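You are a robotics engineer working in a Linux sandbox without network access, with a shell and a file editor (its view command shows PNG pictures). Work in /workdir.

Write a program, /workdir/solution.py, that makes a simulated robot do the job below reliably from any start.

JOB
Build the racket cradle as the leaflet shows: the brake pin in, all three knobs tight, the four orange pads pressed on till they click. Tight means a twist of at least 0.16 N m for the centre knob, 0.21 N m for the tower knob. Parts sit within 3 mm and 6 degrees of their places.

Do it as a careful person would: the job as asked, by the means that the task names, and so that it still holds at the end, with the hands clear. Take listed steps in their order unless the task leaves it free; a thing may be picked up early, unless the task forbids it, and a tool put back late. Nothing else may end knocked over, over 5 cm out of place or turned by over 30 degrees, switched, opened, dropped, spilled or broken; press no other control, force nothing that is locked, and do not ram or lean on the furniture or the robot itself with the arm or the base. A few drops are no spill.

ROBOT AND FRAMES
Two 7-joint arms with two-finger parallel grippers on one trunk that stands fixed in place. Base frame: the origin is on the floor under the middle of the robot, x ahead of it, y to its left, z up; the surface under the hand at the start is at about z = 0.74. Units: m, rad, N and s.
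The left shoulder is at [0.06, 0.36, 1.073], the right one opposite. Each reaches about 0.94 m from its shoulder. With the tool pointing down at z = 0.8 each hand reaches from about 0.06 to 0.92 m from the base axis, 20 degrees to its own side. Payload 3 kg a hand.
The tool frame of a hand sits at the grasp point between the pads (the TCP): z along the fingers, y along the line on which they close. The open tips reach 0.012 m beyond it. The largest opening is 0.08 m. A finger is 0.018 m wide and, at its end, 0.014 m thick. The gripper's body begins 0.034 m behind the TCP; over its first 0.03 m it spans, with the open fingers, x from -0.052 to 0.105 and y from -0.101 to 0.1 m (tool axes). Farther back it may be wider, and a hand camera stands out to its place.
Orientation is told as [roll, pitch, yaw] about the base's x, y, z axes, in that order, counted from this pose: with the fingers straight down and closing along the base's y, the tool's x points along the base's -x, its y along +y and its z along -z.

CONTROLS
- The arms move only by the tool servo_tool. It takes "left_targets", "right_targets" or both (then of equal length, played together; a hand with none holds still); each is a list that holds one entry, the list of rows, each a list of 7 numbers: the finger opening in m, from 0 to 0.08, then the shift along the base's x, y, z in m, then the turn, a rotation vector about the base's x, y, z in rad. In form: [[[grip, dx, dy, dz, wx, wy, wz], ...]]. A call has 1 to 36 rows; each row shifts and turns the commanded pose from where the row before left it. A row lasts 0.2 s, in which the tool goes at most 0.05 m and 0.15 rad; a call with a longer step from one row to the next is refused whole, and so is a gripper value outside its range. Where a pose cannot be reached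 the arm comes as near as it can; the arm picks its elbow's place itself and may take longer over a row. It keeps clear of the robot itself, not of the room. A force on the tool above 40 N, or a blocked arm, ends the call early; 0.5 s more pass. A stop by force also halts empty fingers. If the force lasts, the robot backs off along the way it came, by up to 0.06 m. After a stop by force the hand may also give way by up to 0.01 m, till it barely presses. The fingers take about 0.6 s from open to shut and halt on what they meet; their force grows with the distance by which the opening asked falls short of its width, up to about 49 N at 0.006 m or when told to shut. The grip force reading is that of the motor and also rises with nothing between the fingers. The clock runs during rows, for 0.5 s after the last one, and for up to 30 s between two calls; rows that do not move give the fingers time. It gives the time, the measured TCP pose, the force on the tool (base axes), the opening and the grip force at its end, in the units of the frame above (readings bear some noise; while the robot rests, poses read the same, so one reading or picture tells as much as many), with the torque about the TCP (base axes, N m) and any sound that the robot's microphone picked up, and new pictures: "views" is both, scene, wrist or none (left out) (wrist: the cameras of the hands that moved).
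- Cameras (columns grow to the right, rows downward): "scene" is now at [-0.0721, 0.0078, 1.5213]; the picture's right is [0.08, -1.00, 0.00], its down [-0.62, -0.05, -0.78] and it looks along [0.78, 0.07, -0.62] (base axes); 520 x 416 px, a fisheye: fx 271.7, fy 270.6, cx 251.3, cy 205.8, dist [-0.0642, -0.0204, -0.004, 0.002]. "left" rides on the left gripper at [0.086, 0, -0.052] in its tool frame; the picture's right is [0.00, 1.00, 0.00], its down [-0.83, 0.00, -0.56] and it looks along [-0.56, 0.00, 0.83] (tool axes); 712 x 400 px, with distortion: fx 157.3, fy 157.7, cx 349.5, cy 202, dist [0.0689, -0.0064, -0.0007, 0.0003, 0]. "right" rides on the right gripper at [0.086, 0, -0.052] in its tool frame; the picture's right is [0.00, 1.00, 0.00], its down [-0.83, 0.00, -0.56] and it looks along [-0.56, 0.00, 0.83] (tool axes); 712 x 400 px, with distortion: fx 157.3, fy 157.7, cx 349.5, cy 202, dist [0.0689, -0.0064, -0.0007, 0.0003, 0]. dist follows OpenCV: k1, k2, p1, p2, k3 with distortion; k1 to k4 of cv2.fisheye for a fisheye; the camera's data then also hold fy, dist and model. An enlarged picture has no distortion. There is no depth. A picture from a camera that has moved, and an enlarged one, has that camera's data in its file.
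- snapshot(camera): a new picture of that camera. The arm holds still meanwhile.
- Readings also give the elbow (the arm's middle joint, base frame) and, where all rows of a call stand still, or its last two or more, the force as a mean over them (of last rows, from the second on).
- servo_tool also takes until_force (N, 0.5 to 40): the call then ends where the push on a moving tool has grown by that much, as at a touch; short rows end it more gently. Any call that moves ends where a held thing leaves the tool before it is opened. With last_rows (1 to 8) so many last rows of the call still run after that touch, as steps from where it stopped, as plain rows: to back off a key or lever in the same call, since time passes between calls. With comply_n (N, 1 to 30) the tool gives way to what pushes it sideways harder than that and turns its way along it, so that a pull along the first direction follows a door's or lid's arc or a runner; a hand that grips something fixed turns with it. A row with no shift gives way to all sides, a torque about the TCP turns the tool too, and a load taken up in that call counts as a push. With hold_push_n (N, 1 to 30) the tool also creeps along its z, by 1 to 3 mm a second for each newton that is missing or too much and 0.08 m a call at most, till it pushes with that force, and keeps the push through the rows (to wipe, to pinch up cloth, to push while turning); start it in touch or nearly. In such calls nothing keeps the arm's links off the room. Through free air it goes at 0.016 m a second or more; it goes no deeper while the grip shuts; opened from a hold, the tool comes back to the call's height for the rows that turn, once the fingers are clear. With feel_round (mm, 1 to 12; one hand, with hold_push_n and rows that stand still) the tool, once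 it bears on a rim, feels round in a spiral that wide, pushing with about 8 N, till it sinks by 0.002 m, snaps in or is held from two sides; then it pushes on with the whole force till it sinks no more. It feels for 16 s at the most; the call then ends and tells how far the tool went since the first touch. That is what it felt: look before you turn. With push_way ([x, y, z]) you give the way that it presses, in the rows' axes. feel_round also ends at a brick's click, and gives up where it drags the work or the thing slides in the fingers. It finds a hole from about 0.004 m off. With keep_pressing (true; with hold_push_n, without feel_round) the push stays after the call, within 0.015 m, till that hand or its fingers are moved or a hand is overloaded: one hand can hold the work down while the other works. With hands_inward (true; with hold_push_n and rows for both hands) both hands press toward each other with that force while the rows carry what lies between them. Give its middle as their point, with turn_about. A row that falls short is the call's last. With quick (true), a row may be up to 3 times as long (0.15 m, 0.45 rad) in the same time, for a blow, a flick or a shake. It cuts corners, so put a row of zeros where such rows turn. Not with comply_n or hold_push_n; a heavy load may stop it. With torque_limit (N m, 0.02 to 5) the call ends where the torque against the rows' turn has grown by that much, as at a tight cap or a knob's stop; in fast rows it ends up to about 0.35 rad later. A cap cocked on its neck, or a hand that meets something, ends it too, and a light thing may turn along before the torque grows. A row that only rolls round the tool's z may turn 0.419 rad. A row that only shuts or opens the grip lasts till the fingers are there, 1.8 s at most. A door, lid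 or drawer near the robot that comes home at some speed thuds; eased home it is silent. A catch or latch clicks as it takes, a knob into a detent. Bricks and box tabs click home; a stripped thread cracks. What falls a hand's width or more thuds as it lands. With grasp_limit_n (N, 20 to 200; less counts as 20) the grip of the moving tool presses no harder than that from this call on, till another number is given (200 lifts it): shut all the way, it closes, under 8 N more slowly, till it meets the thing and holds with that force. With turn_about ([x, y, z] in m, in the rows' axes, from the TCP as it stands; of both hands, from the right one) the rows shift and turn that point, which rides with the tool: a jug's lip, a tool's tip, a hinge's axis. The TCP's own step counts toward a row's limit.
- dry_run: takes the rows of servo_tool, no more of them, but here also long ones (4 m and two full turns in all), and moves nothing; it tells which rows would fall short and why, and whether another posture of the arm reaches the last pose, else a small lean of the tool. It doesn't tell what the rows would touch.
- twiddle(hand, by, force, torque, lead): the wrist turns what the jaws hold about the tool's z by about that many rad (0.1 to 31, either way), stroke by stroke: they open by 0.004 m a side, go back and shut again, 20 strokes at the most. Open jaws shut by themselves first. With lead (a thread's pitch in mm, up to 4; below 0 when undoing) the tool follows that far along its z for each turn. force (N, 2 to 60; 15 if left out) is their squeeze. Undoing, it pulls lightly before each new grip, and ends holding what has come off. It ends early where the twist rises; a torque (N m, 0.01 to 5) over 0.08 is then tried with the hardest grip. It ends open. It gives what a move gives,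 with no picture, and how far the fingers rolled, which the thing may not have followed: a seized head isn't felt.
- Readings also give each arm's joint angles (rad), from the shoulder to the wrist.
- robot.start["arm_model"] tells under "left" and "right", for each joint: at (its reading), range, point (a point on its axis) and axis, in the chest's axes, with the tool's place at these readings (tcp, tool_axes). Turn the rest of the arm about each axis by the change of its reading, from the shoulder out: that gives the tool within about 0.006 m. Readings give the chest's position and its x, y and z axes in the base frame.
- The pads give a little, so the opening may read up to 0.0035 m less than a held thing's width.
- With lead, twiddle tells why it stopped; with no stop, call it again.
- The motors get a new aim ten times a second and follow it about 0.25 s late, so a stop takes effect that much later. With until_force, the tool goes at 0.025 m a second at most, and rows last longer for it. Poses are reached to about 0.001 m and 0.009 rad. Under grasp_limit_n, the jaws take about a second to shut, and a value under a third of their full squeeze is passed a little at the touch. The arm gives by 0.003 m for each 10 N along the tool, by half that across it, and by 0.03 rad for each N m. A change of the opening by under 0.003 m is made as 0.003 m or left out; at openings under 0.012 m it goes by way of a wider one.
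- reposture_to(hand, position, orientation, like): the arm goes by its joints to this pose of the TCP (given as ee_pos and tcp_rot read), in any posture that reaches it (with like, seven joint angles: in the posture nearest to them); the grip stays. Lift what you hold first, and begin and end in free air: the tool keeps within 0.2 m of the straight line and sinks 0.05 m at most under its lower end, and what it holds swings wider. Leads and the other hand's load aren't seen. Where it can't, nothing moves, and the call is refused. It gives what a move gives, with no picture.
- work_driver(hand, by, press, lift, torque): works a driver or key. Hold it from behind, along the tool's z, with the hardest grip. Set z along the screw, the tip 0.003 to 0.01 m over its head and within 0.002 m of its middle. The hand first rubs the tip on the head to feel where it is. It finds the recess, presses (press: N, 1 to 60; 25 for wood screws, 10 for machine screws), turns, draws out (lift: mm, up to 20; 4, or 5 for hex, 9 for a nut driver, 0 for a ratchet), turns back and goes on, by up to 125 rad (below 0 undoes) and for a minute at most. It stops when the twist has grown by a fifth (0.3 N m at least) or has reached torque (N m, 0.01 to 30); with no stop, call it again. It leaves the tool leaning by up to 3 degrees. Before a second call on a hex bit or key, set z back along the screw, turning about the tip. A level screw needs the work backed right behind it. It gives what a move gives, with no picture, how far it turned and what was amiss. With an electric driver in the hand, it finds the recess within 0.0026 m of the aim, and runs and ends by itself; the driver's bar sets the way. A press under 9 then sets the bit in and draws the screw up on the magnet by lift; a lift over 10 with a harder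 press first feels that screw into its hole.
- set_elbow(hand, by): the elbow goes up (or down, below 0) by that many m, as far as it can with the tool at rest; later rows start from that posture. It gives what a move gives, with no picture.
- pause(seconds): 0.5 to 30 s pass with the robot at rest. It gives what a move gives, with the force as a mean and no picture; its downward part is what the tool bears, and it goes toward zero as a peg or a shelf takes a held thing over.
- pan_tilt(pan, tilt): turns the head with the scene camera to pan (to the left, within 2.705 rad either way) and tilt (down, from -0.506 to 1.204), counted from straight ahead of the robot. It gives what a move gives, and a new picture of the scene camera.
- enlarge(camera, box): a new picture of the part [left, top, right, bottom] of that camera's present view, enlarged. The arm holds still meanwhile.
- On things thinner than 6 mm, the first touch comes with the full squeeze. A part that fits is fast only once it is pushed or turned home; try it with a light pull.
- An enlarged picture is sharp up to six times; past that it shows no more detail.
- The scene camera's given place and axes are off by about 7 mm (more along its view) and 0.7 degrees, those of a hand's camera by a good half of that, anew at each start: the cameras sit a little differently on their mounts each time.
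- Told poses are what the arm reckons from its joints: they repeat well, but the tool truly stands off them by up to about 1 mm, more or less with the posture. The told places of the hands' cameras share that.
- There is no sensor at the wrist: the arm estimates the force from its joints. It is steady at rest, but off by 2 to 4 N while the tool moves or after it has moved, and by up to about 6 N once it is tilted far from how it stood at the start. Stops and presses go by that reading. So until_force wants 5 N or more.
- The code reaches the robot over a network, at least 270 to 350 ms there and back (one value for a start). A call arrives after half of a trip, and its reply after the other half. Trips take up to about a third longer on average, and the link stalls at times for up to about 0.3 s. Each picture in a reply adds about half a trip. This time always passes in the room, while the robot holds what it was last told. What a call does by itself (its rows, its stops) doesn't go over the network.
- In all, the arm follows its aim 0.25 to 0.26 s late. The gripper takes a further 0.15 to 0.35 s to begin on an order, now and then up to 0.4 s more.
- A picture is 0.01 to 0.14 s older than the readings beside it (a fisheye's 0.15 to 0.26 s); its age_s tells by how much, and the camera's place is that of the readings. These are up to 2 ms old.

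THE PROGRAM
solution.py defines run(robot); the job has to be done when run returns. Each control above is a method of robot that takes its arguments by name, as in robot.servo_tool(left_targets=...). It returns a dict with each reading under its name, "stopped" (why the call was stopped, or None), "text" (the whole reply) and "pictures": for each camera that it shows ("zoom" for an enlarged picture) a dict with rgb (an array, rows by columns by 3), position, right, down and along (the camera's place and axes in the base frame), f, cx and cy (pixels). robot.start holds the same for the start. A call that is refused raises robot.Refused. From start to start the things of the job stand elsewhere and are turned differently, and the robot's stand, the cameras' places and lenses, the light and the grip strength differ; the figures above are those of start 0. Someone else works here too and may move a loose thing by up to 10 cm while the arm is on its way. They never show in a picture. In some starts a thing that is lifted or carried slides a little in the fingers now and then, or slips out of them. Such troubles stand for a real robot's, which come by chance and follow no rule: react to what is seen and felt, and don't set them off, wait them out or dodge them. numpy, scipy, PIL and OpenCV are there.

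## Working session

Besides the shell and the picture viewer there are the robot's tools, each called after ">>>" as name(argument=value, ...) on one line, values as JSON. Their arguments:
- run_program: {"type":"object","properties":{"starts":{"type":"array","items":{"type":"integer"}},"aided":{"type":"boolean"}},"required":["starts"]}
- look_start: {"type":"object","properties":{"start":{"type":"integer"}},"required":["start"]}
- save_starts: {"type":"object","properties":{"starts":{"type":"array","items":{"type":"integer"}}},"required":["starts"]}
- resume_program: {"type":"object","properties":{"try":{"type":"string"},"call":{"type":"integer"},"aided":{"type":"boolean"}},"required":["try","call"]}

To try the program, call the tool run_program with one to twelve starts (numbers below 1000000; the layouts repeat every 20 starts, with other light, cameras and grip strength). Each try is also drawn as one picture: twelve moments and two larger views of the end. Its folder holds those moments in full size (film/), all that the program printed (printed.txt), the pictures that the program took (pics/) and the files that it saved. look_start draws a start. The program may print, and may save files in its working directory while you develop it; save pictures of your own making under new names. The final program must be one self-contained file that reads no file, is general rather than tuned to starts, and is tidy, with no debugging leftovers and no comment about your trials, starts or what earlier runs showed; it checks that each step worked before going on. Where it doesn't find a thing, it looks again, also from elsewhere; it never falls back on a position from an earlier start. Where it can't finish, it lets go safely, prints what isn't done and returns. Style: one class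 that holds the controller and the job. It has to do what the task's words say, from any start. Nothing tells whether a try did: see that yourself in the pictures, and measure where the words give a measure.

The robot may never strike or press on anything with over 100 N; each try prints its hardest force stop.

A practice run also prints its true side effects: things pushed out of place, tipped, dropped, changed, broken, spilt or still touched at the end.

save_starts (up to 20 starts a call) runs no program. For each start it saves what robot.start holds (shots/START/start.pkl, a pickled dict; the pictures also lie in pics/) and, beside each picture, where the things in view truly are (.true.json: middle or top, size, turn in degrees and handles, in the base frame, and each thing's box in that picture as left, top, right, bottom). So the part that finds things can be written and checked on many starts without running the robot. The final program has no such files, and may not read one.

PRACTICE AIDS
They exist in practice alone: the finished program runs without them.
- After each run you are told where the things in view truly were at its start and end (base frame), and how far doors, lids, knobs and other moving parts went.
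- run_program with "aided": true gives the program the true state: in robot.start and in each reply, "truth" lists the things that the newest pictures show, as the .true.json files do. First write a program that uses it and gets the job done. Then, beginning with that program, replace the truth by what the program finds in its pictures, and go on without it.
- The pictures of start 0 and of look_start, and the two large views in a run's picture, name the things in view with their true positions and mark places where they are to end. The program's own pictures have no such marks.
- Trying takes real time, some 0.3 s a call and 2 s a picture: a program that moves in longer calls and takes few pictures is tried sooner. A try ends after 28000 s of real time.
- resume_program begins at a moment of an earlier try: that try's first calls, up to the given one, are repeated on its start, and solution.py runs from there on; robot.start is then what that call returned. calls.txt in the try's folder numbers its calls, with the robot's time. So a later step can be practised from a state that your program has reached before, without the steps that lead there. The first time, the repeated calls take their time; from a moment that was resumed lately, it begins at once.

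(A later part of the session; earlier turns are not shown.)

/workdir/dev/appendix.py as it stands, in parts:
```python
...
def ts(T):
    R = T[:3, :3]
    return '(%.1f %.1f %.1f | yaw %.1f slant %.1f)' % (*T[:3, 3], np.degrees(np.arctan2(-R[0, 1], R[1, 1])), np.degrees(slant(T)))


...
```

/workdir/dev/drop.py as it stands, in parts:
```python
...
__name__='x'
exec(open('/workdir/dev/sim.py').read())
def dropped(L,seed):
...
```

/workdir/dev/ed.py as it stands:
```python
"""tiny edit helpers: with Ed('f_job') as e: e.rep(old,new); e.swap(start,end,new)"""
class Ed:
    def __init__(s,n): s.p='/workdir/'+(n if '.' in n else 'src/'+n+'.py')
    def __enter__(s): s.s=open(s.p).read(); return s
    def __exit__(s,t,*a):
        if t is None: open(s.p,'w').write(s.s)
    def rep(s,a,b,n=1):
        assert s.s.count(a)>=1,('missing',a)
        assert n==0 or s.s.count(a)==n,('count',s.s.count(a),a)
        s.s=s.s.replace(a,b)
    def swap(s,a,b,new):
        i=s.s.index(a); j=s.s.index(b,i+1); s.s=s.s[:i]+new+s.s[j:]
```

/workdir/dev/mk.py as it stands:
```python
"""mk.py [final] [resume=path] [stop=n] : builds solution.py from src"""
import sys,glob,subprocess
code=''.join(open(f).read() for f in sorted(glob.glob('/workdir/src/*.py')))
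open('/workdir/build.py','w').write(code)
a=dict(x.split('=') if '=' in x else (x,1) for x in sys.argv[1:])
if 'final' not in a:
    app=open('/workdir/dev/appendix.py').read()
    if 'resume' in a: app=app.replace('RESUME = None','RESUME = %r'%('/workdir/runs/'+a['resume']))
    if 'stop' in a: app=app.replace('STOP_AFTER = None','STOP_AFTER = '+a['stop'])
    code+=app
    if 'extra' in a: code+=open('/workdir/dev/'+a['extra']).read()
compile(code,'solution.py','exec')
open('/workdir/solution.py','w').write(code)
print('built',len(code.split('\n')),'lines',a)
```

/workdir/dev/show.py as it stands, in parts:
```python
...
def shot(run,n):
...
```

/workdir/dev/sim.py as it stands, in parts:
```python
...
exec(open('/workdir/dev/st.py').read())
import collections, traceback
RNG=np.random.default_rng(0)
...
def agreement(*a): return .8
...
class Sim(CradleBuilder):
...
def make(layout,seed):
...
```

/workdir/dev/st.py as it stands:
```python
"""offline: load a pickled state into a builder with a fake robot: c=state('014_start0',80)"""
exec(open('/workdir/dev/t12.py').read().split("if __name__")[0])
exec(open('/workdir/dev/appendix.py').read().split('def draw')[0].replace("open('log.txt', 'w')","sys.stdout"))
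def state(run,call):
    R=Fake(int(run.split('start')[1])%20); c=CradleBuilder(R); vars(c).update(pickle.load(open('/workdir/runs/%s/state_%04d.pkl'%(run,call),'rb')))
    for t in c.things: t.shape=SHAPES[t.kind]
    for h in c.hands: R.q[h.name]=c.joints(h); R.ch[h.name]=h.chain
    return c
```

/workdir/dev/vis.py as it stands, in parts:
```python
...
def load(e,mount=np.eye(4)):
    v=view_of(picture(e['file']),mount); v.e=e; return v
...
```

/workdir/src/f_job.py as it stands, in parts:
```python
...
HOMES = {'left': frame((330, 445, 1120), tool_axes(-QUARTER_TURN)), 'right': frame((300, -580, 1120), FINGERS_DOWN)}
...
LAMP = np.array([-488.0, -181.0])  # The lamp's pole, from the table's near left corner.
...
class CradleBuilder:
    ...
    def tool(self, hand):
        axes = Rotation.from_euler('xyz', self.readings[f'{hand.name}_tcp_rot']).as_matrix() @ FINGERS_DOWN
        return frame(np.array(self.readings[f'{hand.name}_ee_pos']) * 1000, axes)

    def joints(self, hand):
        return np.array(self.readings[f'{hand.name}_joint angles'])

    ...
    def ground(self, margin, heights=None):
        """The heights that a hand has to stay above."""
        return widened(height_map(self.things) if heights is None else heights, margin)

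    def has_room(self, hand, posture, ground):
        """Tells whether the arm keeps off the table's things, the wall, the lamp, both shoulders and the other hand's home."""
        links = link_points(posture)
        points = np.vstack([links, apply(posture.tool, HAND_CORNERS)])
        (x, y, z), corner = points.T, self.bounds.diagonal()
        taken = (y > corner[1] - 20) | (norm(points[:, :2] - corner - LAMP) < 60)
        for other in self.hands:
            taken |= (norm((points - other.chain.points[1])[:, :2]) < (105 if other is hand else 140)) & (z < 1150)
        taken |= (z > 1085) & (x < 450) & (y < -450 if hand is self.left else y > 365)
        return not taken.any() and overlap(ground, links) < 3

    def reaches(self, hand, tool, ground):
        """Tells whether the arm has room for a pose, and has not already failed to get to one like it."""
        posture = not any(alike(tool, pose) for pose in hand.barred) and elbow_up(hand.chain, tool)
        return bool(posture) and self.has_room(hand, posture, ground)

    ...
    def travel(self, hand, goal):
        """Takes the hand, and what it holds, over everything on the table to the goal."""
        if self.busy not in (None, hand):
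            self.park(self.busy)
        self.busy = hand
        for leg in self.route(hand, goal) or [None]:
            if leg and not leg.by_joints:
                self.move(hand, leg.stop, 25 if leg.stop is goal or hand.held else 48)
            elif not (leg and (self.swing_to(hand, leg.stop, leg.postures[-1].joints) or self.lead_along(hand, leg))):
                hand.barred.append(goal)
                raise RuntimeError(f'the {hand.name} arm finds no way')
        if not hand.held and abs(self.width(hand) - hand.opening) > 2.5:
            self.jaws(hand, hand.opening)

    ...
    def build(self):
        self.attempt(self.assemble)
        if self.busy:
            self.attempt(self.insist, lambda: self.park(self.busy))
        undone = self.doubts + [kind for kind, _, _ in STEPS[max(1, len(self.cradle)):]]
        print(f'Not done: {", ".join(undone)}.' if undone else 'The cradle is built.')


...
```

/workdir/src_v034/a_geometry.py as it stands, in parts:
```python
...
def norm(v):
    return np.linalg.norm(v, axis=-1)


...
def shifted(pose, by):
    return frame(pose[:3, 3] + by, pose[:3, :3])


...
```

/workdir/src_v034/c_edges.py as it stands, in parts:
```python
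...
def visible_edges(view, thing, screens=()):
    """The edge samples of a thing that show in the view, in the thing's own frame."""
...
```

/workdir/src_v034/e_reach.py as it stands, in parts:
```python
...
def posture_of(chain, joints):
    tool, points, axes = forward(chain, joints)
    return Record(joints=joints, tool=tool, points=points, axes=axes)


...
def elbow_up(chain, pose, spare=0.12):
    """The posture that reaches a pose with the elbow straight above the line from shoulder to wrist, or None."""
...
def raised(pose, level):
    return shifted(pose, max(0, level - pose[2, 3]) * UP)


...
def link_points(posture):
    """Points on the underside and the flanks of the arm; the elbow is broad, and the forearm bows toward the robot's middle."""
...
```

```bash
cd /workdir; export OMP_NUM_THREADS=1 OPENBLAS_NUM_THREADS=1; cat > /tmp/t.py <<'EOF'
exec(open('/workdir/dev/show.py').read().split("if __name__")[0])
out=[]
for d in sorted(glob.glob('/workdir/runs/03[34]_start*')):
    run=d.split('/')[-1]; S=pickle.load(open(d+'/shots.pkl','rb'))
    for i,e in enumerate(S):
        if e['tag'].endswith('aim_at') and e['held'] and e['held'][0][0] in('bar','ring','pin'):
            v=shot(run,i); v.screens+=v.held; b=[t for t in v.things if t.kind=='base'][0]
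            out.append((len(visible_edges(v,b,v.things)),e['held'][0][0],run[4:],round(agreement(v,b,v.things),2)))
print(sorted(out)[:14])
EOF
python /tmp/t.py; python dev/mk.py; (time python dev/sim.py 0-19 0 q) 2>&1 | tail -12
```

```text
[(0, 'bar', 'start73', 0.0), (60, 'pin', 'start77', 0.54), (69, 'pin', 'start78', 0.69), (70, 'pin', 'start65', 0.65), (77, 'pin', 'start47', 0.71), (82, 'pin', 'start60', 0.73), (85, 'pin', 'start54', 0.79), (86, 'pin', 'start51', 0.79), (87, 'pin', 'start48', 0.73), (87, 'pin', 'start64', 0.81), (89, 'pin', 'start56', 0.77), (90, 'pin', 'start61', 0.78), (94, 'pin', 'start79', 0.62), (95, 'pin', 'start20', 0.78)]
built 2455 lines {}
17/0 FAIL@8 cpu19 calls[175, 18] puts101 ['pad'] {'Setback: the right arm finds no way.': 1, 'Setback: the left arm finds no way.': 16, 'Broke off: there were too many setbacks.': 2, 'Not done: support, support, tower knob, tower knob, pad, pad, pad, pad.': 1} []
19 of 20

real	3m48.472s
user	6m50.846s
sys	0m34.064s
```

```bash
cd /workdir; export OMP_NUM_THREADS=1 OPENBLAS_NUM_THREADS=1; cat > /tmp/t.py <<'EOF'
import sys; sys.argv=['x']
exec(open('/workdir/dev/sim.py').read().split("if __name__")[0].replace("import collections, traceback","import collections, traceback"))
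c=make(17,0)
_route=Sim.route
def route(s,hand,goal):
    r=_route(s,hand,goal)
    if r is None and hand is s.left:
        p=posture_of(hand.chain,s.joints(hand)); lamp=s.bounds.diagonal()+LAMP
        print('from',ts(s.tool(hand)),'to',ts(goal),'q',s.joints(hand).round(2),'elbow',p.points[3].round(),'lamp',lamp,'min',norm(link_points(p)[:,:2]-lamp).min())
        for T in (s.tool(hand),goal,raised(s.tool(hand),1120),raised(s.tool(hand),950)):
            e=elbow_up(hand.chain,T,.08); print('   ',e and (e.points[3].round(),norm(link_points(e)[:,:2]-lamp).min(),s.has_room(hand,e,s.ground(10))))
        raise SystemExit
    return r
Sim.route=route
c.build()
EOF
python /tmp/t.py 2>&1 | tail
```

```text
Setback: the right arm finds no way.
from (392.0 -62.9 965.1 | yaw -75.0 slant 17.2) to (330.0 445.0 1120.0 | yaw -90.0 slant 0.0) q [ 0.68  0.25  0.27  1.99 -0.18  1.2  -0.26] elbow [ 167.  244. 1359.] lamp [-246.0450086  394.9557824] min 319.04540912467854
    (array([ 152.,  233., 1359.]), np.float64(306.0548083441413), True)
    (array([-129.,  301., 1333.]), np.float64(51.99755451872109), False)
    (array([ 129.,  264., 1377.]), np.float64(275.2428001450052), True)
    (array([ 152.,  233., 1359.]), np.float64(306.0548083441413), True)
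```

```bash
cd /workdir; export OMP_NUM_THREADS=1 OPENBLAS_NUM_THREADS=1; cat > /tmp/e.py <<'EOF'
exec(open('/workdir/dev/ed.py').read())
with Ed('f_job') as e:
    e.rep('''        taken |= (z > 1085) & (x < 450) & (y < -450 if hand is self.left else y > 365)
''','''        taken |= (z > 1085) & ((x < self.right.home[0, 3] + 150) & (y < -450) if hand is self.left
                               else (x < self.left.home[0, 3] + 120) & (y > 365))
''')
    e.rep('''        self.busy = hand
        self.travel(hand, hand.home)
''','''        """Takes a hand out of the other's way: to its home, or a little ahead of it where the elbow has no room there."""
        homes, ground = [shifted(HOMES[hand.name], ahead * X) for ahead in (0, 35, 70)], self.ground(10)
        self.busy, hand.home = hand, next((home for home in homes if self.reaches(hand, home, ground)), homes[0])
        self.travel(hand, hand.home)
''')
EOF
python /tmp/e.py; python dev/mk.py; cat > /tmp/t.py <<'EOF'
import sys; sys.argv=['x']
exec(open('/workdir/dev/sim.py').read().split("if __name__")[0])
for L in range(20):
    c=make(L,0); lamp=c.bounds.diagonal()+LAMP; out=[]
    for x in (0,35,70):
        T=shifted(HOMES['left'],x*X); e=elbow_up(c.left.chain,T); out.append((round(norm(link_points(e)[:,:2]-lamp).min()),c.reaches(c.left,T,c.ground(10))))
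    print(L,lamp.round(),out,c.reaches(c.right,HOMES['right'],c.ground(10)))
EOF
python /tmp/t.py; python dev/sim.py 17 0-3
```

```text
built 2458 lines {}
0 [-201.  545.] [(141, True), (139, True), (146, True)] True
1 [-48. 605.] [(210, True), (186, True), (167, True)] True
2 [-98. 538.] [(132, True), (111, True), (99, True)] True
3 [-47. 604.] [(208, True), (185, True), (166, True)] True
4 [-198.  549.] [(145, True), (141, True), (148, True)] True
5 [-198.  594.] [(189, True), (183, True), (186, True)] True
6 [-145.  599.] [(188, True), (174, True), (169, True)] True
7 [-54. 545.] [(154, True), (126, True), (106, True)] True
8 [-192.  542.] [(137, True), (133, True), (139, True)] True
9 [-99. 604.] [(197, True), (176, True), (164, True)] True
10 [-201.  598.] [(192, True), (187, True), (190, True)] True
11 [-49. 592.] [(198, True), (173, True), (154, True)] True
12 [-53. 598.] [(204, True), (178, True), (159, True)] True
13 [ 49. 586.] [(168, True), (163, True), (165, True)] True
14 [ -3. 636.] [(225, True), (225, True), (206, True)] True
15 [-107.  644.] [(235, True), (216, True), (205, True)] True
16 [-54. 644.] [(246, True), (222, True), (204, True)] True
17 [-246.  395.] [(52, False), (74, True), (86, True)] True
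18 [-52. 597.] [(203, True), (177, True), (158, True)] True
19 [-144.  650.] [(238, True), (224, True), (217, True)] True
17/0 ok cpu25 calls[377, 36] puts101 ['pad'] {'Setback: the right arm finds no way.': 1} 
17/1 ok cpu24 calls[372, 40] puts101 ['pad']  
17/2 ok cpu26 calls[379, 42] puts101 ['pad']  
17/3 ok cpu24 calls[373, 41] puts101 ['pad']  
4 of 4
```

```bash
cd /workdir; grep -c "x_spin\|spun" solution.py
```

```text
0
```

>>> run_program(starts=[62,67,73,78,84,85,86,94,95,96,97,99], aided=true)

```text
start 62: the program ran to its end; ended at 2177 s after 831 calls; force stops 0; side effects: none; picture: runs/035_start62/film.png
truly, at the start (base frame, m): cradle base middle [0.55, 0.13, 0.78], turned 169.0 degrees; thrust ring middle [0.693, -0.256, 0.752], turned 87.0 degrees; turntable bar middle [0.722, 0.091, 0.79], turned 93.0 degrees; brake pin middle [0.689, -0.321, 0.776], turned 87.0 degrees; tower block middle [0.486, -0.264, 0.773], turned 87.0 degrees; shoulder arm middle [0.684, 0.453, 0.776], turned 7.0 degrees; head support middle [0.467, 0.48, 0.775], turned -83.0 degrees; tower block middle [0.629, -0.355, 0.773], turned -75.0 degrees; shoulder arm middle [0.57, 0.439, 0.776], turned 7.0 degrees; head support middle [0.48, 0.376, 0.775], turned -83.0 degrees; centre knob middle [0.697, -0.191, 0.757], turned 87.0 degrees; tower knob middle [0.538, -0.236, 0.757], turned -90.0 degrees; shoulder pad middle [0.556, -0.151, 0.761], turned 92.0 degrees; shoulder pad middle [0.459, -0.195, 0.761], turned -118.0 degrees; tower knob middle [0.519, -0.344, 0.757], turned 66.0 degrees; shoulder pad middle [0.62, -0.297, 0.761], turned 111.0 degrees
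truly, at the end (base frame, m): cradle base middle [0.55, 0.13, 0.78], turned 169.0 degrees; thrust ring middle [0.55, 0.13, 0.784], turned 91.0 degrees; turntable bar middle [0.55, 0.131, 0.839], turned 169.0 degrees; brake pin middle [0.496, 0.141, 0.792], turned 125.0 degrees; tower block middle [0.697, 0.102, 0.826], turned 168.0 degrees; shoulder arm middle [0.677, 0.106, 0.879], turned -12.0 degrees; head support middle [0.413, 0.157, 0.888], turned 168.0 degrees; tower block middle [0.404, 0.158, 0.826], turned -13.0 degrees; shoulder arm middle [0.424, 0.155, 0.879], turned 168.0 degrees; head support middle [0.688, 0.104, 0.888], turned -13.0 degrees; centre knob middle [0.55, 0.13, 0.81], turned 64.0 degrees; tower knob middle [0.393, 0.161, 0.882], turned -76.0 degrees; shoulder pad middle [0.477, 0.233, 0.905], turned 112.0 degrees; shoulder pad middle [0.439, 0.061, 0.906], turned -96.0 degrees; tower knob middle [0.707, 0.1, 0.882], turned 84.0 degrees; shoulder pad middle [0.661, 0.199, 0.905], turned 116.0 degrees
The cradle is built.
calls 831 clock 2177 cpu 87 MB 189

start 67: the program ran to its end; ended at 2158 s after 905 calls; force stops 0; side effects: none; picture: runs/035_start67/film.png
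truly, at the start (base frame, m): cradle base middle [0.565, 0.022, 0.78], turned -68.0 degrees; thrust ring middle [0.752, -0.255, 0.752], turned 90.0 degrees; turntable bar middle [0.768, 0.094, 0.79], turned 70.0 degrees; brake pin middle [0.55, -0.198, 0.757], turned -2.0 degrees; tower block middle [0.67, -0.247, 0.773], turned 162.0 degrees; shoulder arm middle [0.721, 0.432, 0.776], turned -4.0 degrees; head support middle [0.513, 0.5, 0.775], turned -94.0 degrees; tower block middle [0.704, -0.348, 0.773], turned 174.0 degrees; shoulder arm middle [0.607, 0.44, 0.776], turned -4.0 degrees; head support middle [0.507, 0.395, 0.775], turned -94.0 degrees; centre knob middle [0.752, -0.19, 0.757], turned 90.0 degrees; tower knob middle [0.77, -0.349, 0.757], turned 99.0 degrees; shoulder pad middle [0.462, -0.12, 0.752], turned 37.0 degrees; shoulder pad middle [0.512, -0.197, 0.761], turned -9.0 degrees; tower knob middle [0.596, -0.266, 0.757], turned -17.0 degrees; shoulder pad middle [0.511, -0.307, 0.761], turned -62.0 degrees
truly, at the end (base frame, m): cradle base middle [0.565, 0.022, 0.78], turned -68.0 degrees; thrust ring middle [0.565, 0.022, 0.784], turned 128.0 degrees; turntable bar middle [0.565, 0.023, 0.839], turned 112.0 degrees; brake pin middle [0.586, -0.028, 0.792], turned 114.0 degrees; tower block middle [0.621, -0.115, 0.826], turned 111.0 degrees; shoulder arm middle [0.614, -0.097, 0.879], turned -71.0 degrees; head support middle [0.618, -0.107, 0.888], turned -71.0 degrees; tower block middle [0.51, 0.16, 0.826], turned -68.0 degrees; shoulder arm middle [0.517, 0.142, 0.879], turned 111.0 degrees; head support middle [0.513, 0.152, 0.888], turned 108.0 degrees; centre knob middle [0.565, 0.022, 0.81], turned 97.0 degrees; tower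 knob middle [0.625, -0.126, 0.882], turned 94.0 degrees; shoulder pad middle [0.686, -0.036, 0.906], turned 100.0 degrees; shoulder pad middle [0.52, -0.092, 0.906], turned -7.0 degrees; tower knob middle [0.506, 0.171, 0.882], turned 2.0 degrees; shoulder pad middle [0.611, 0.142, 0.905], turned -39.0 degrees
Setback: the support slipped out of the fingers.
The cradle is built.
calls 905 clock 2158 cpu 102 MB 187

start 73: the program ran to its end; ended at 2299 s after 924 calls; force stops 0; side effects: none; picture: runs/035_start73/film.png
truly, at the start (base frame, m): cradle base middle [0.707, 0.061, 0.78], turned -108.0 degrees; thrust ring middle [0.852, -0.205, 0.752], turned 90.0 degrees; turntable bar middle [0.899, 0.112, 0.79], turned -93.0 degrees; brake pin middle [0.706, -0.202, 0.757], turned 25.0 degrees; tower block middle [0.778, -0.228, 0.773], turned -159.0 degrees; shoulder arm middle [0.873, 0.441, 0.776], turned -6.0 degrees; head support middle [0.667, 0.515, 0.775], turned -96.0 degrees; tower block middle [0.775, -0.289, 0.773], turned -168.0 degrees; shoulder arm middle [0.759, 0.452, 0.776], turned -6.0 degrees; head support middle [0.657, 0.411, 0.775], turned -96.0 degrees; centre knob middle [0.852, -0.14, 0.757], turned 90.0 degrees; tower knob middle [0.695, -0.13, 0.757], turned -137.0 degrees; shoulder pad middle [0.603, -0.191, 0.761], turned -6.0 degrees; shoulder pad middle [0.658, -0.195, 0.761], turned -121.0 degrees; tower knob middle [0.705, -0.255, 0.757], turned 90.0 degrees; shoulder pad middle [0.617, -0.257, 0.761], turned 10.0 degrees
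truly, at the end (base frame, m): cradle base middle [0.707, 0.061, 0.78], turned -108.0 degrees; thrust ring middle [0.707, 0.06, 0.784], turned 163.0 degrees; turntable bar middle [0.707, 0.06, 0.839], turned -108.0 degrees; brake pin middle [0.69, 0.008, 0.793], turned 85.0 degrees; tower block middle [0.753, 0.202, 0.826], turned 69.0 degrees; shoulder arm middle [0.666, -0.063, 0.879], turned -108.0 degrees; head support middle [0.751, 0.193, 0.888], turned 68.0 degrees; tower block middle [0.66, -0.081, 0.826], turned -109.0 degrees; shoulder arm middle [0.748, 0.183, 0.879], turned 70.0 degrees; head support middle [0.663, -0.072, 0.888], turned -111.0 degrees; centre knob middle [0.707, 0.061, 0.81], turned -40.0 degrees; tower knob middle [0.758, 0.212, 0.882], turned 145.0 degrees; shoulder pad middle [0.818, 0.12, 0.905], turned -35.0 degrees; shoulder pad middle [0.76, -0.058, 0.905], turned -126.0 degrees; tower knob middle [0.657, -0.092, 0.882], turned 77.0 degrees; shoulder pad middle [0.653, 0.18, 0.905], turned 39.0 degrees
The cradle is built.
calls 924 clock 2298 cpu 108 MB 188

start 78: the program ran to its end; ended at 1976 s after 835 calls; force stops 0; side effects: none; picture: runs/035_start78/film.png
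truly, at the start (base frame, m): cradle base middle [0.568, 0.168, 0.78], turned 19.0 degrees; thrust ring middle [0.752, -0.205, 0.752], turned 90.0 degrees; turntable bar middle [0.772, 0.118, 0.79], turned 85.0 degrees; brake pin middle [0.55, -0.229, 0.757], turned 103.0 degrees; tower block middle [0.692, -0.204, 0.773], turned -98.0 degrees; shoulder arm middle [0.748, 0.461, 0.776], turned 0.0 degrees; head support middle [0.536, 0.512, 0.775], turned -90.0 degrees; tower block middle [0.67, -0.308, 0.773], turned -21.0 degrees; shoulder arm middle [0.633, 0.46, 0.776], turned 0.0 degrees; head support middle [0.547, 0.39, 0.775], turned 102.0 degrees; centre knob middle [0.752, -0.14, 0.757], turned 90.0 degrees; tower knob middle [0.605, -0.155, 0.757], turned 90.0 degrees; shoulder pad middle [0.598, -0.101, 0.761], turned 176.0 degrees; shoulder pad middle [0.532, -0.273, 0.761], turned -148.0 degrees; tower knob middle [0.606, -0.264, 0.757], turned -171.0 degrees; shoulder pad middle [0.629, -0.208, 0.761], turned 158.0 degrees
truly, at the end (base frame, m): cradle base middle [0.568, 0.168, 0.78], turned 19.0 degrees; thrust ring middle [0.569, 0.168, 0.784], turned 98.0 degrees; turntable bar middle [0.568, 0.169, 0.839], turned 19.0 degrees; brake pin middle [0.619, 0.187, 0.792], turned -136.0 degrees; tower block middle [0.427, 0.12, 0.826], turned -161.0 degrees; shoulder arm middle [0.69, 0.212, 0.879], turned 19.0 degrees; head support middle [0.436, 0.123, 0.888], turned -163.0 degrees; tower block middle [0.708, 0.218, 0.826], turned -161.0 degrees; shoulder arm middle [0.445, 0.126, 0.879], turned -162.0 degrees; head support middle [0.7, 0.215, 0.888], turned 16.0 degrees; centre knob middle [0.568, 0.168, 0.81], turned 95.0 degrees; tower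 knob middle [0.719, 0.222, 0.882], turned 105.0 degrees; shoulder pad middle [0.685, 0.117, 0.905], turned -168.0 degrees; shoulder pad middle [0.506, 0.053, 0.906], turned -118.0 degrees; tower knob middle [0.416, 0.116, 0.882], turned -150.0 degrees; shoulder pad middle [0.452, 0.22, 0.905], turned -170.0 degrees
The cradle is built.
calls 835 clock 1976 cpu 87 MB 186

start 84: the program ran to its end; ended at 1993 s after 853 calls; force stops 0; side effects: none; picture: runs/035_start84/film.png
truly, at the start (base frame, m): cradle base middle [0.441, 0.172, 0.78], turned -149.0 degrees; thrust ring middle [0.602, -0.255, 0.752], turned 90.0 degrees; turntable bar middle [0.656, 0.099, 0.79], turned -79.0 degrees; brake pin middle [0.569, -0.329, 0.772], turned 149.0 degrees; tower block middle [0.536, -0.237, 0.773], turned 43.0 degrees; shoulder arm middle [0.57, 0.455, 0.776], turned 1.0 degrees; head support middle [0.357, 0.503, 0.775], turned -89.0 degrees; tower block middle [0.53, -0.309, 0.773], turned -91.0 degrees; shoulder arm middle [0.455, 0.452, 0.776], turned 1.0 degrees; head support middle [0.359, 0.398, 0.775], turned -89.0 degrees; centre knob middle [0.602, -0.19, 0.757], turned 90.0 degrees; tower knob middle [0.455, -0.205, 0.757], turned 90.0 degrees; shoulder pad middle [0.57, -0.135, 0.753], turned 47.0 degrees; shoulder pad middle [0.406, -0.242, 0.761], turned -166.0 degrees; tower knob middle [0.455, -0.305, 0.757], turned 90.0 degrees; shoulder pad middle [0.383, -0.281, 0.761], turned 90.0 degrees
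truly, at the end (base frame, m): cradle base middle [0.441, 0.172, 0.78], turned -149.0 degrees; thrust ring middle [0.441, 0.171, 0.784], turned 107.0 degrees; turntable bar middle [0.441, 0.172, 0.839], turned -150.0 degrees; brake pin middle [0.393, 0.144, 0.793], turned 39.0 degrees; tower block middle [0.313, 0.097, 0.826], turned 32.0 degrees; shoulder arm middle [0.329, 0.107, 0.879], turned -148.0 degrees; head support middle [0.562, 0.243, 0.888], turned 28.0 degrees; tower block middle [0.57, 0.247, 0.826], turned -150.0 degrees; shoulder arm middle [0.553, 0.238, 0.879], turned 29.0 degrees; head support middle [0.321, 0.101, 0.888], turned -153.0 degrees; centre knob middle [0.441, 0.172, 0.81], turned 115.0 degrees; tower knob middle [0.579, 0.253, 0.882], turned 100.0 degrees; shoulder pad middle [0.313, 0.2, 0.906], turned 31.0 degrees; shoulder pad middle [0.565, 0.144, 0.905], turned -152.0 degrees; tower knob middle [0.303, 0.091, 0.882], turned 110.0 degrees; shoulder pad middle [0.48, 0.297, 0.905], turned 139.0 degrees
The cradle is built.
calls 853 clock 1993 cpu 93 MB 188

start 85: the program ran to its end; ended at 1979 s after 838 calls; force stops 0; side effects: none; picture: runs/035_start85/film.png
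truly, at the start (base frame, m): cradle base middle [0.426, 0.144, 0.78], turned 128.0 degrees; thrust ring middle [0.583, -0.217, 0.752], turned -159.0 degrees; turntable bar middle [0.639, 0.141, 0.79], turned -96.0 degrees; brake pin middle [0.418, -0.158, 0.757], turned -69.0 degrees; tower block middle [0.53, -0.149, 0.773], turned -90.0 degrees; shoulder arm middle [0.61, 0.49, 0.776], turned 176.0 degrees; head support middle [0.393, 0.523, 0.775], turned -95.0 degrees; tower block middle [0.548, -0.305, 0.773], turned 32.0 degrees; shoulder arm middle [0.486, 0.568, 0.776], turned -12.0 degrees; head support middle [0.471, 0.392, 0.775], turned 60.0 degrees; centre knob middle [0.602, -0.14, 0.757], turned 90.0 degrees; tower knob middle [0.364, -0.273, 0.757], turned -29.0 degrees; shoulder pad middle [0.364, -0.115, 0.761], turned -79.0 degrees; shoulder pad middle [0.478, -0.251, 0.761], turned 0.0 degrees; tower knob middle [0.418, -0.257, 0.757], turned 0.0 degrees; shoulder pad middle [0.49, -0.207, 0.761], turned 175.0 degrees
truly, at the end (base frame, m): cradle base middle [0.425, 0.145, 0.78], turned 128.0 degrees; thrust ring middle [0.426, 0.145, 0.784], turned -155.0 degrees; turntable bar middle [0.425, 0.144, 0.839], turned -52.0 degrees; brake pin middle [0.391, 0.188, 0.792], turned -62.0 degrees; tower block middle [0.516, 0.027, 0.826], turned -51.0 degrees; shoulder arm middle [0.345, 0.246, 0.879], turned 128.0 degrees; head support middle [0.338, 0.254, 0.888], turned 125.0 degrees; tower block middle [0.333, 0.262, 0.826], turned 128.0 degrees; shoulder arm middle [0.504, 0.043, 0.879], turned -49.0 degrees; head support middle [0.512, 0.035, 0.888], turned -55.0 degrees; centre knob middle [0.425, 0.145, 0.81], turned 66.0 degrees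; tower knob middle [0.524, 0.019, 0.882], turned -82.0 degrees; shoulder pad middle [0.548, 0.126, 0.906], turned -84.0 degrees; shoulder pad middle [0.297, 0.164, 0.905], turned 53.0 degrees; tower knob middle [0.326, 0.27, 0.882], turned 40.0 degrees; shoulder pad middle [0.435, 0.273, 0.906], turned -145.0 degrees
The cradle is built.
calls 838 clock 1979 cpu 89 MB 187

start 86: the program ran to its end; ended at 1939 s after 820 calls; force stops 0; side effects: none; picture: runs/035_start86/film.png
truly, at the start (base frame, m): cradle base middle [0.481, 0.207, 0.78], turned -108.0 degrees; thrust ring middle [0.581, -0.29, 0.752], turned -56.0 degrees; turntable bar middle [0.69, 0.131, 0.79], turned 78.0 degrees; brake pin middle [0.422, -0.144, 0.757], turned -78.0 degrees; tower block middle [0.581, -0.144, 0.773], turned 73.0 degrees; shoulder arm middle [0.646, 0.478, 0.776], turned -2.0 degrees; head support middle [0.375, 0.582, 0.767], turned 67.0 degrees; tower block middle [0.576, -0.212, 0.773], turned -16.0 degrees; shoulder arm middle [0.531, 0.482, 0.776], turned -2.0 degrees; head support middle [0.437, 0.498, 0.775], turned 54.0 degrees; centre knob middle [0.641, -0.143, 0.757], turned 88.0 degrees; tower knob middle [0.509, -0.198, 0.757], turned 34.0 degrees; shoulder pad middle [0.515, -0.101, 0.761], turned -146.0 degrees; shoulder pad middle [0.448, -0.192, 0.761], turned 174.0 degrees; tower knob middle [0.491, -0.254, 0.757], turned 88.0 degrees; shoulder pad middle [0.408, -0.211, 0.761], turned 0.0 degrees
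truly, at the end (base frame, m): cradle base middle [0.481, 0.207, 0.78], turned -108.0 degrees; thrust ring middle [0.481, 0.206, 0.784], turned -52.0 degrees; turntable bar middle [0.482, 0.207, 0.839], turned 72.0 degrees; brake pin middle [0.465, 0.154, 0.792], turned -83.0 degrees; tower block middle [0.526, 0.349, 0.826], turned 70.0 degrees; shoulder arm middle [0.441, 0.084, 0.879], turned -108.0 degrees; head support middle [0.524, 0.34, 0.888], turned 70.0 degrees; tower block middle [0.435, 0.066, 0.826], turned 71.0 degrees; shoulder arm middle [0.521, 0.331, 0.879], turned 70.0 degrees; head support middle [0.438, 0.075, 0.888], turned -104.0 degrees; centre knob middle [0.481, 0.207, 0.81], turned 116.0 degrees; tower knob middle [0.531, 0.36, 0.882], turned 62.0 degrees; shoulder pad middle [0.592, 0.268, 0.905], turned -111.0 degrees; shoulder pad middle [0.426, 0.328, 0.905], turned -170.0 degrees; tower knob middle [0.432, 0.055, 0.882], turned 69.0 degrees; shoulder pad middle [0.368, 0.145, 0.906], turned 22.0 degrees
The cradle is built.
calls 820 clock 1938 cpu 87 MB 187

start 94: the program ran to its end; ended at 2225 s after 896 calls; force stops 0; side effects: none; picture: runs/035_start94/film.png
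truly, at the start (base frame, m): cradle base middle [0.614, 0.221, 0.78], turned -28.0 degrees; thrust ring middle [0.802, -0.155, 0.752], turned 90.0 degrees; turntable bar middle [0.838, 0.155, 0.79], turned -84.0 degrees; brake pin middle [0.784, -0.239, 0.757], turned 75.0 degrees; tower block middle [0.73, -0.099, 0.773], turned -90.0 degrees; shoulder arm middle [0.792, 0.58, 0.776], turned -7.0 degrees; head support middle [0.582, 0.568, 0.775], turned -92.0 degrees; tower block middle [0.73, -0.209, 0.773], turned -90.0 degrees; shoulder arm middle [0.678, 0.511, 0.776], turned -2.0 degrees; head support middle [0.579, 0.481, 0.775], turned -49.0 degrees; centre knob middle [0.802, -0.09, 0.757], turned 90.0 degrees; tower knob middle [0.74, -0.157, 0.757], turned -3.0 degrees; shoulder pad middle [0.606, -0.072, 0.761], turned -118.0 degrees; shoulder pad middle [0.659, -0.254, 0.761], turned 117.0 degrees; tower knob middle [0.655, -0.205, 0.757], turned 90.0 degrees; shoulder pad middle [0.668, -0.128, 0.761], turned 64.0 degrees
truly, at the end (base frame, m): cradle base middle [0.613, 0.222, 0.78], turned -28.0 degrees; thrust ring middle [0.613, 0.222, 0.784], turned 103.0 degrees; turntable bar middle [0.614, 0.221, 0.839], turned -29.0 degrees; brake pin middle [0.661, 0.195, 0.793], turned 175.0 degrees; tower block middle [0.745, 0.149, 0.826], turned -29.0 degrees; shoulder arm middle [0.727, 0.159, 0.879], turned -28.0 degrees; head support middle [0.491, 0.287, 0.888], turned 148.0 degrees; tower block middle [0.483, 0.292, 0.826], turned -30.0 degrees; shoulder arm middle [0.5, 0.282, 0.879], turned 151.0 degrees; head support middle [0.736, 0.154, 0.888], turned -32.0 degrees; centre knob middle [0.613, 0.222, 0.81], turned -48.0 degrees; tower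 knob middle [0.473, 0.298, 0.882], turned -17.0 degrees; shoulder pad middle [0.573, 0.342, 0.905], turned -93.0 degrees; shoulder pad middle [0.738, 0.253, 0.905], turned 145.0 degrees; tower knob middle [0.754, 0.144, 0.882], turned 84.0 degrees; shoulder pad middle [0.655, 0.098, 0.905], turned 76.0 degrees
The cradle is built.
calls 896 clock 2225 cpu 92 MB 188

start 95: the program ran to its end; ended at 2033 s after 864 calls; force stops 0; side effects: none; picture: runs/035_start95/film.png
truly, at the start (base frame, m): cradle base middle [0.525, 0.22, 0.78], turned -98.0 degrees; thrust ring middle [0.702, -0.155, 0.752], turned 90.0 degrees; turntable bar middle [0.722, 0.175, 0.79], turned -108.0 degrees; brake pin middle [0.498, -0.189, 0.757], turned -50.0 degrees; tower block middle [0.63, -0.099, 0.773], turned -90.0 degrees; shoulder arm middle [0.686, 0.545, 0.776], turned 0.0 degrees; head support middle [0.457, 0.573, 0.775], turned 98.0 degrees; tower block middle [0.613, -0.166, 0.773], turned -77.0 degrees; shoulder arm middle [0.571, 0.545, 0.776], turned 0.0 degrees; head support middle [0.462, 0.485, 0.775], turned -87.0 degrees; centre knob middle [0.702, -0.09, 0.757], turned 90.0 degrees; tower knob middle [0.464, -0.136, 0.757], turned -59.0 degrees; shoulder pad middle [0.555, -0.051, 0.761], turned 143.0 degrees; shoulder pad middle [0.643, -0.258, 0.761], turned 37.0 degrees; tower knob middle [0.543, -0.194, 0.757], turned -95.0 degrees; shoulder pad middle [0.594, -0.282, 0.752], turned 177.0 degrees
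truly, at the end (base frame, m): cradle base middle [0.525, 0.22, 0.78], turned -98.0 degrees; thrust ring middle [0.525, 0.22, 0.784], turned -173.0 degrees; turntable bar middle [0.525, 0.22, 0.839], turned -99.0 degrees; brake pin middle [0.517, 0.165, 0.793], turned 72.0 degrees; tower block middle [0.547, 0.368, 0.826], turned -100.0 degrees; shoulder arm middle [0.544, 0.349, 0.879], turned 79.0 degrees; head support middle [0.546, 0.359, 0.888], turned 77.0 degrees; tower block middle [0.502, 0.073, 0.826], turned -101.0 degrees; shoulder arm middle [0.505, 0.093, 0.879], turned -101.0 degrees; head support middle [0.504, 0.082, 0.888], turned -101.0 degrees; centre knob middle [0.525, 0.22, 0.81], turned 104.0 degrees; tower knob middle [0.5, 0.062, 0.882], turned -118.0 degrees; shoulder pad middle [0.623, 0.297, 0.905], turned 160.0 degrees; shoulder pad middle [0.425, 0.143, 0.906], turned 64.0 degrees; tower knob middle [0.55, 0.379, 0.882], turned -119.0 degrees; shoulder pad middle [0.598, 0.111, 0.906], turned -41.0 degrees
Setback: the arm has moved.
The cradle is built.
calls 864 clock 2032 cpu 93 MB 188

start 96: the program ran to its end; ended at 2163 s after 886 calls; force stops 0; side effects: none; picture: runs/035_start96/film.png
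truly, at the start (base frame, m): cradle base middle [0.646, 0.141, 0.78], turned -61.0 degrees; thrust ring middle [0.752, -0.155, 0.752], turned 90.0 degrees; turntable bar middle [0.818, 0.171, 0.79], turned -91.0 degrees; brake pin middle [0.731, -0.211, 0.757], turned -19.0 degrees; tower block middle [0.667, -0.147, 0.773], turned -157.0 degrees; shoulder arm middle [0.737, 0.541, 0.776], turned 2.0 degrees; head support middle [0.523, 0.588, 0.775], turned -88.0 degrees; tower block middle [0.68, -0.209, 0.773], turned -90.0 degrees; shoulder arm middle [0.622, 0.538, 0.776], turned 2.0 degrees; head support middle [0.526, 0.483, 0.775], turned -88.0 degrees; centre knob middle [0.752, -0.09, 0.757], turned 90.0 degrees; tower knob middle [0.63, -0.084, 0.757], turned -130.0 degrees; shoulder pad middle [0.505, -0.036, 0.753], turned 61.0 degrees; shoulder pad middle [0.601, -0.137, 0.761], turned -179.0 degrees; tower knob middle [0.582, -0.219, 0.757], turned 16.0 degrees; shoulder pad middle [0.559, -0.163, 0.761], turned -64.0 degrees
truly, at the end (base frame, m): cradle base middle [0.646, 0.141, 0.78], turned -62.0 degrees; thrust ring middle [0.646, 0.141, 0.784], turned 135.0 degrees; turntable bar middle [0.647, 0.141, 0.839], turned -61.0 degrees; brake pin middle [0.672, 0.093, 0.792], turned 101.0 degrees; tower block middle [0.575, 0.272, 0.826], turned -62.0 degrees; shoulder arm middle [0.709, 0.027, 0.879], turned -61.0 degrees; head support middle [0.579, 0.263, 0.888], turned 115.0 degrees; tower block middle [0.718, 0.01, 0.826], turned -62.0 degrees; shoulder arm middle [0.584, 0.255, 0.879], turned 118.0 degrees; head support middle [0.714, 0.018, 0.888], turned -65.0 degrees; centre knob middle [0.646, 0.141, 0.81], turned -70.0 degrees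; tower knob middle [0.57, 0.282, 0.882], turned 153.0 degrees; shoulder pad middle [0.615, 0.016, 0.905], turned 29.0 degrees; shoulder pad middle [0.679, 0.265, 0.905], turned -176.0 degrees; tower knob middle [0.723, 0.001, 0.882], turned 42.0 degrees; shoulder pad middle [0.523, 0.183, 0.905], turned -50.0 degrees
Setback: the left arm finds no way.
Setback: the left arm finds no way.
The cradle is built.
calls 886 clock 2163 cpu 107 MB 179

start 97: the program ran to its end; ended at 2026 s after 884 calls; force stops 0; side effects: none; picture: runs/035_start97/film.png
truly, at the start (base frame, m): cradle base middle [0.414, 0.001, 0.78], turned 114.0 degrees; thrust ring middle [0.552, -0.405, 0.752], turned 90.0 degrees; turntable bar middle [0.595, -0.103, 0.79], turned -94.0 degrees; brake pin middle [0.361, -0.405, 0.757], turned 136.0 degrees; tower block middle [0.48, -0.349, 0.773], turned -90.0 degrees; shoulder arm middle [0.537, 0.295, 0.776], turned 7.0 degrees; head support middle [0.343, 0.344, 0.775], turned -81.0 degrees; tower block middle [0.501, -0.508, 0.773], turned -90.0 degrees; shoulder arm middle [0.423, 0.281, 0.776], turned 7.0 degrees; head support middle [0.348, 0.195, 0.775], turned 94.0 degrees; centre knob middle [0.552, -0.34, 0.757], turned 90.0 degrees; tower knob middle [0.482, -0.437, 0.757], turned -67.0 degrees; shoulder pad middle [0.295, -0.286, 0.753], turned 74.0 degrees; shoulder pad middle [0.308, -0.414, 0.761], turned 83.0 degrees; tower knob middle [0.405, -0.455, 0.757], turned 90.0 degrees; shoulder pad middle [0.415, -0.414, 0.761], turned 86.0 degrees
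truly, at the end (base frame, m): cradle base middle [0.414, 0.001, 0.78], turned 114.0 degrees; thrust ring middle [0.414, 0.001, 0.784], turned 128.0 degrees; turntable bar middle [0.414, 0.001, 0.839], turned -66.0 degrees; brake pin middle [0.392, 0.052, 0.792], turned -54.0 degrees; tower block middle [0.353, 0.136, 0.826], turned -67.0 degrees; shoulder arm middle [0.467, -0.117, 0.879], turned -67.0 degrees; head support middle [0.472, -0.127, 0.888], turned -69.0 degrees; tower block middle [0.476, -0.135, 0.826], turned -70.0 degrees; shoulder arm middle [0.361, 0.119, 0.879], turned 113.0 degrees; head support middle [0.357, 0.128, 0.888], turned 111.0 degrees; centre knob middle [0.414, 0.001, 0.81], turned 122.0 degrees; tower knob middle [0.349, 0.147, 0.882], turned -32.0 degrees; shoulder pad middle [0.373, -0.12, 0.906], turned 74.0 degrees; shoulder pad middle [0.534, -0.05, 0.905], turned 115.0 degrees; tower knob middle [0.48, -0.145, 0.882], turned 96.0 degrees; shoulder pad middle [0.456, 0.121, 0.905], turned 137.0 degrees
Setback: the right arm finds no way.
Setback: the block slipped out of the fingers.
The cradle is built.
calls 884 clock 2026 cpu 108 MB 171

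start 99: the program ran to its end; ended at 2124 s after 900 calls; force stops 0; side effects: none; picture: runs/035_start99/film.png
truly, at the start (base frame, m): cradle base middle [0.551, 0.199, 0.78], turned 95.0 degrees; thrust ring middle [0.652, -0.155, 0.752], turned 90.0 degrees; turntable bar middle [0.717, 0.164, 0.79], turned -82.0 degrees; brake pin middle [0.475, -0.235, 0.757], turned -73.0 degrees; tower block middle [0.581, -0.145, 0.773], turned -30.0 degrees; shoulder arm middle [0.634, 0.543, 0.776], turned 5.0 degrees; head support middle [0.489, 0.616, 0.775], turned 89.0 degrees; tower block middle [0.58, -0.209, 0.773], turned -90.0 degrees; shoulder arm middle [0.515, 0.461, 0.776], turned -170.0 degrees; head support middle [0.427, 0.475, 0.775], turned -85.0 degrees; centre knob middle [0.652, -0.09, 0.757], turned 90.0 degrees; tower knob middle [0.491, -0.134, 0.757], turned -85.0 degrees; shoulder pad middle [0.433, -0.077, 0.761], turned 90.0 degrees; shoulder pad middle [0.408, -0.128, 0.761], turned 60.0 degrees; tower knob middle [0.534, -0.225, 0.757], turned -173.0 degrees; shoulder pad middle [0.517, -0.083, 0.761], turned -22.0 degrees
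truly, at the end (base frame, m): cradle base middle [0.55, 0.2, 0.78], turned 95.0 degrees; thrust ring middle [0.55, 0.199, 0.784], turned 112.0 degrees; turntable bar middle [0.55, 0.199, 0.839], turned -86.0 degrees; brake pin middle [0.545, 0.255, 0.792], turned 105.0 degrees; tower block middle [0.539, 0.348, 0.826], turned -86.0 degrees; shoulder arm middle [0.541, 0.328, 0.879], turned 94.0 degrees; head support middle [0.539, 0.338, 0.888], turned 91.0 degrees; tower block middle [0.562, 0.05, 0.826], turned -86.0 degrees; shoulder arm middle [0.561, 0.07, 0.879], turned -86.0 degrees; head support middle [0.562, 0.06, 0.888], turned -89.0 degrees; centre knob middle [0.55, 0.2, 0.81], turned -45.0 degrees; tower knob middle [0.538, 0.359, 0.882], turned -102.0 degrees; shoulder pad middle [0.456, 0.287, 0.905], turned 119.0 degrees; shoulder pad middle [0.646, 0.111, 0.905], turned 79.0 degrees; tower knob middle [0.563, 0.04, 0.882], turned 174.0 degrees; shoulder pad middle [0.631, 0.299, 0.905], turned 3.0 degrees
The cradle is built.
calls 900 clock 2124 cpu 96 MB 190
```

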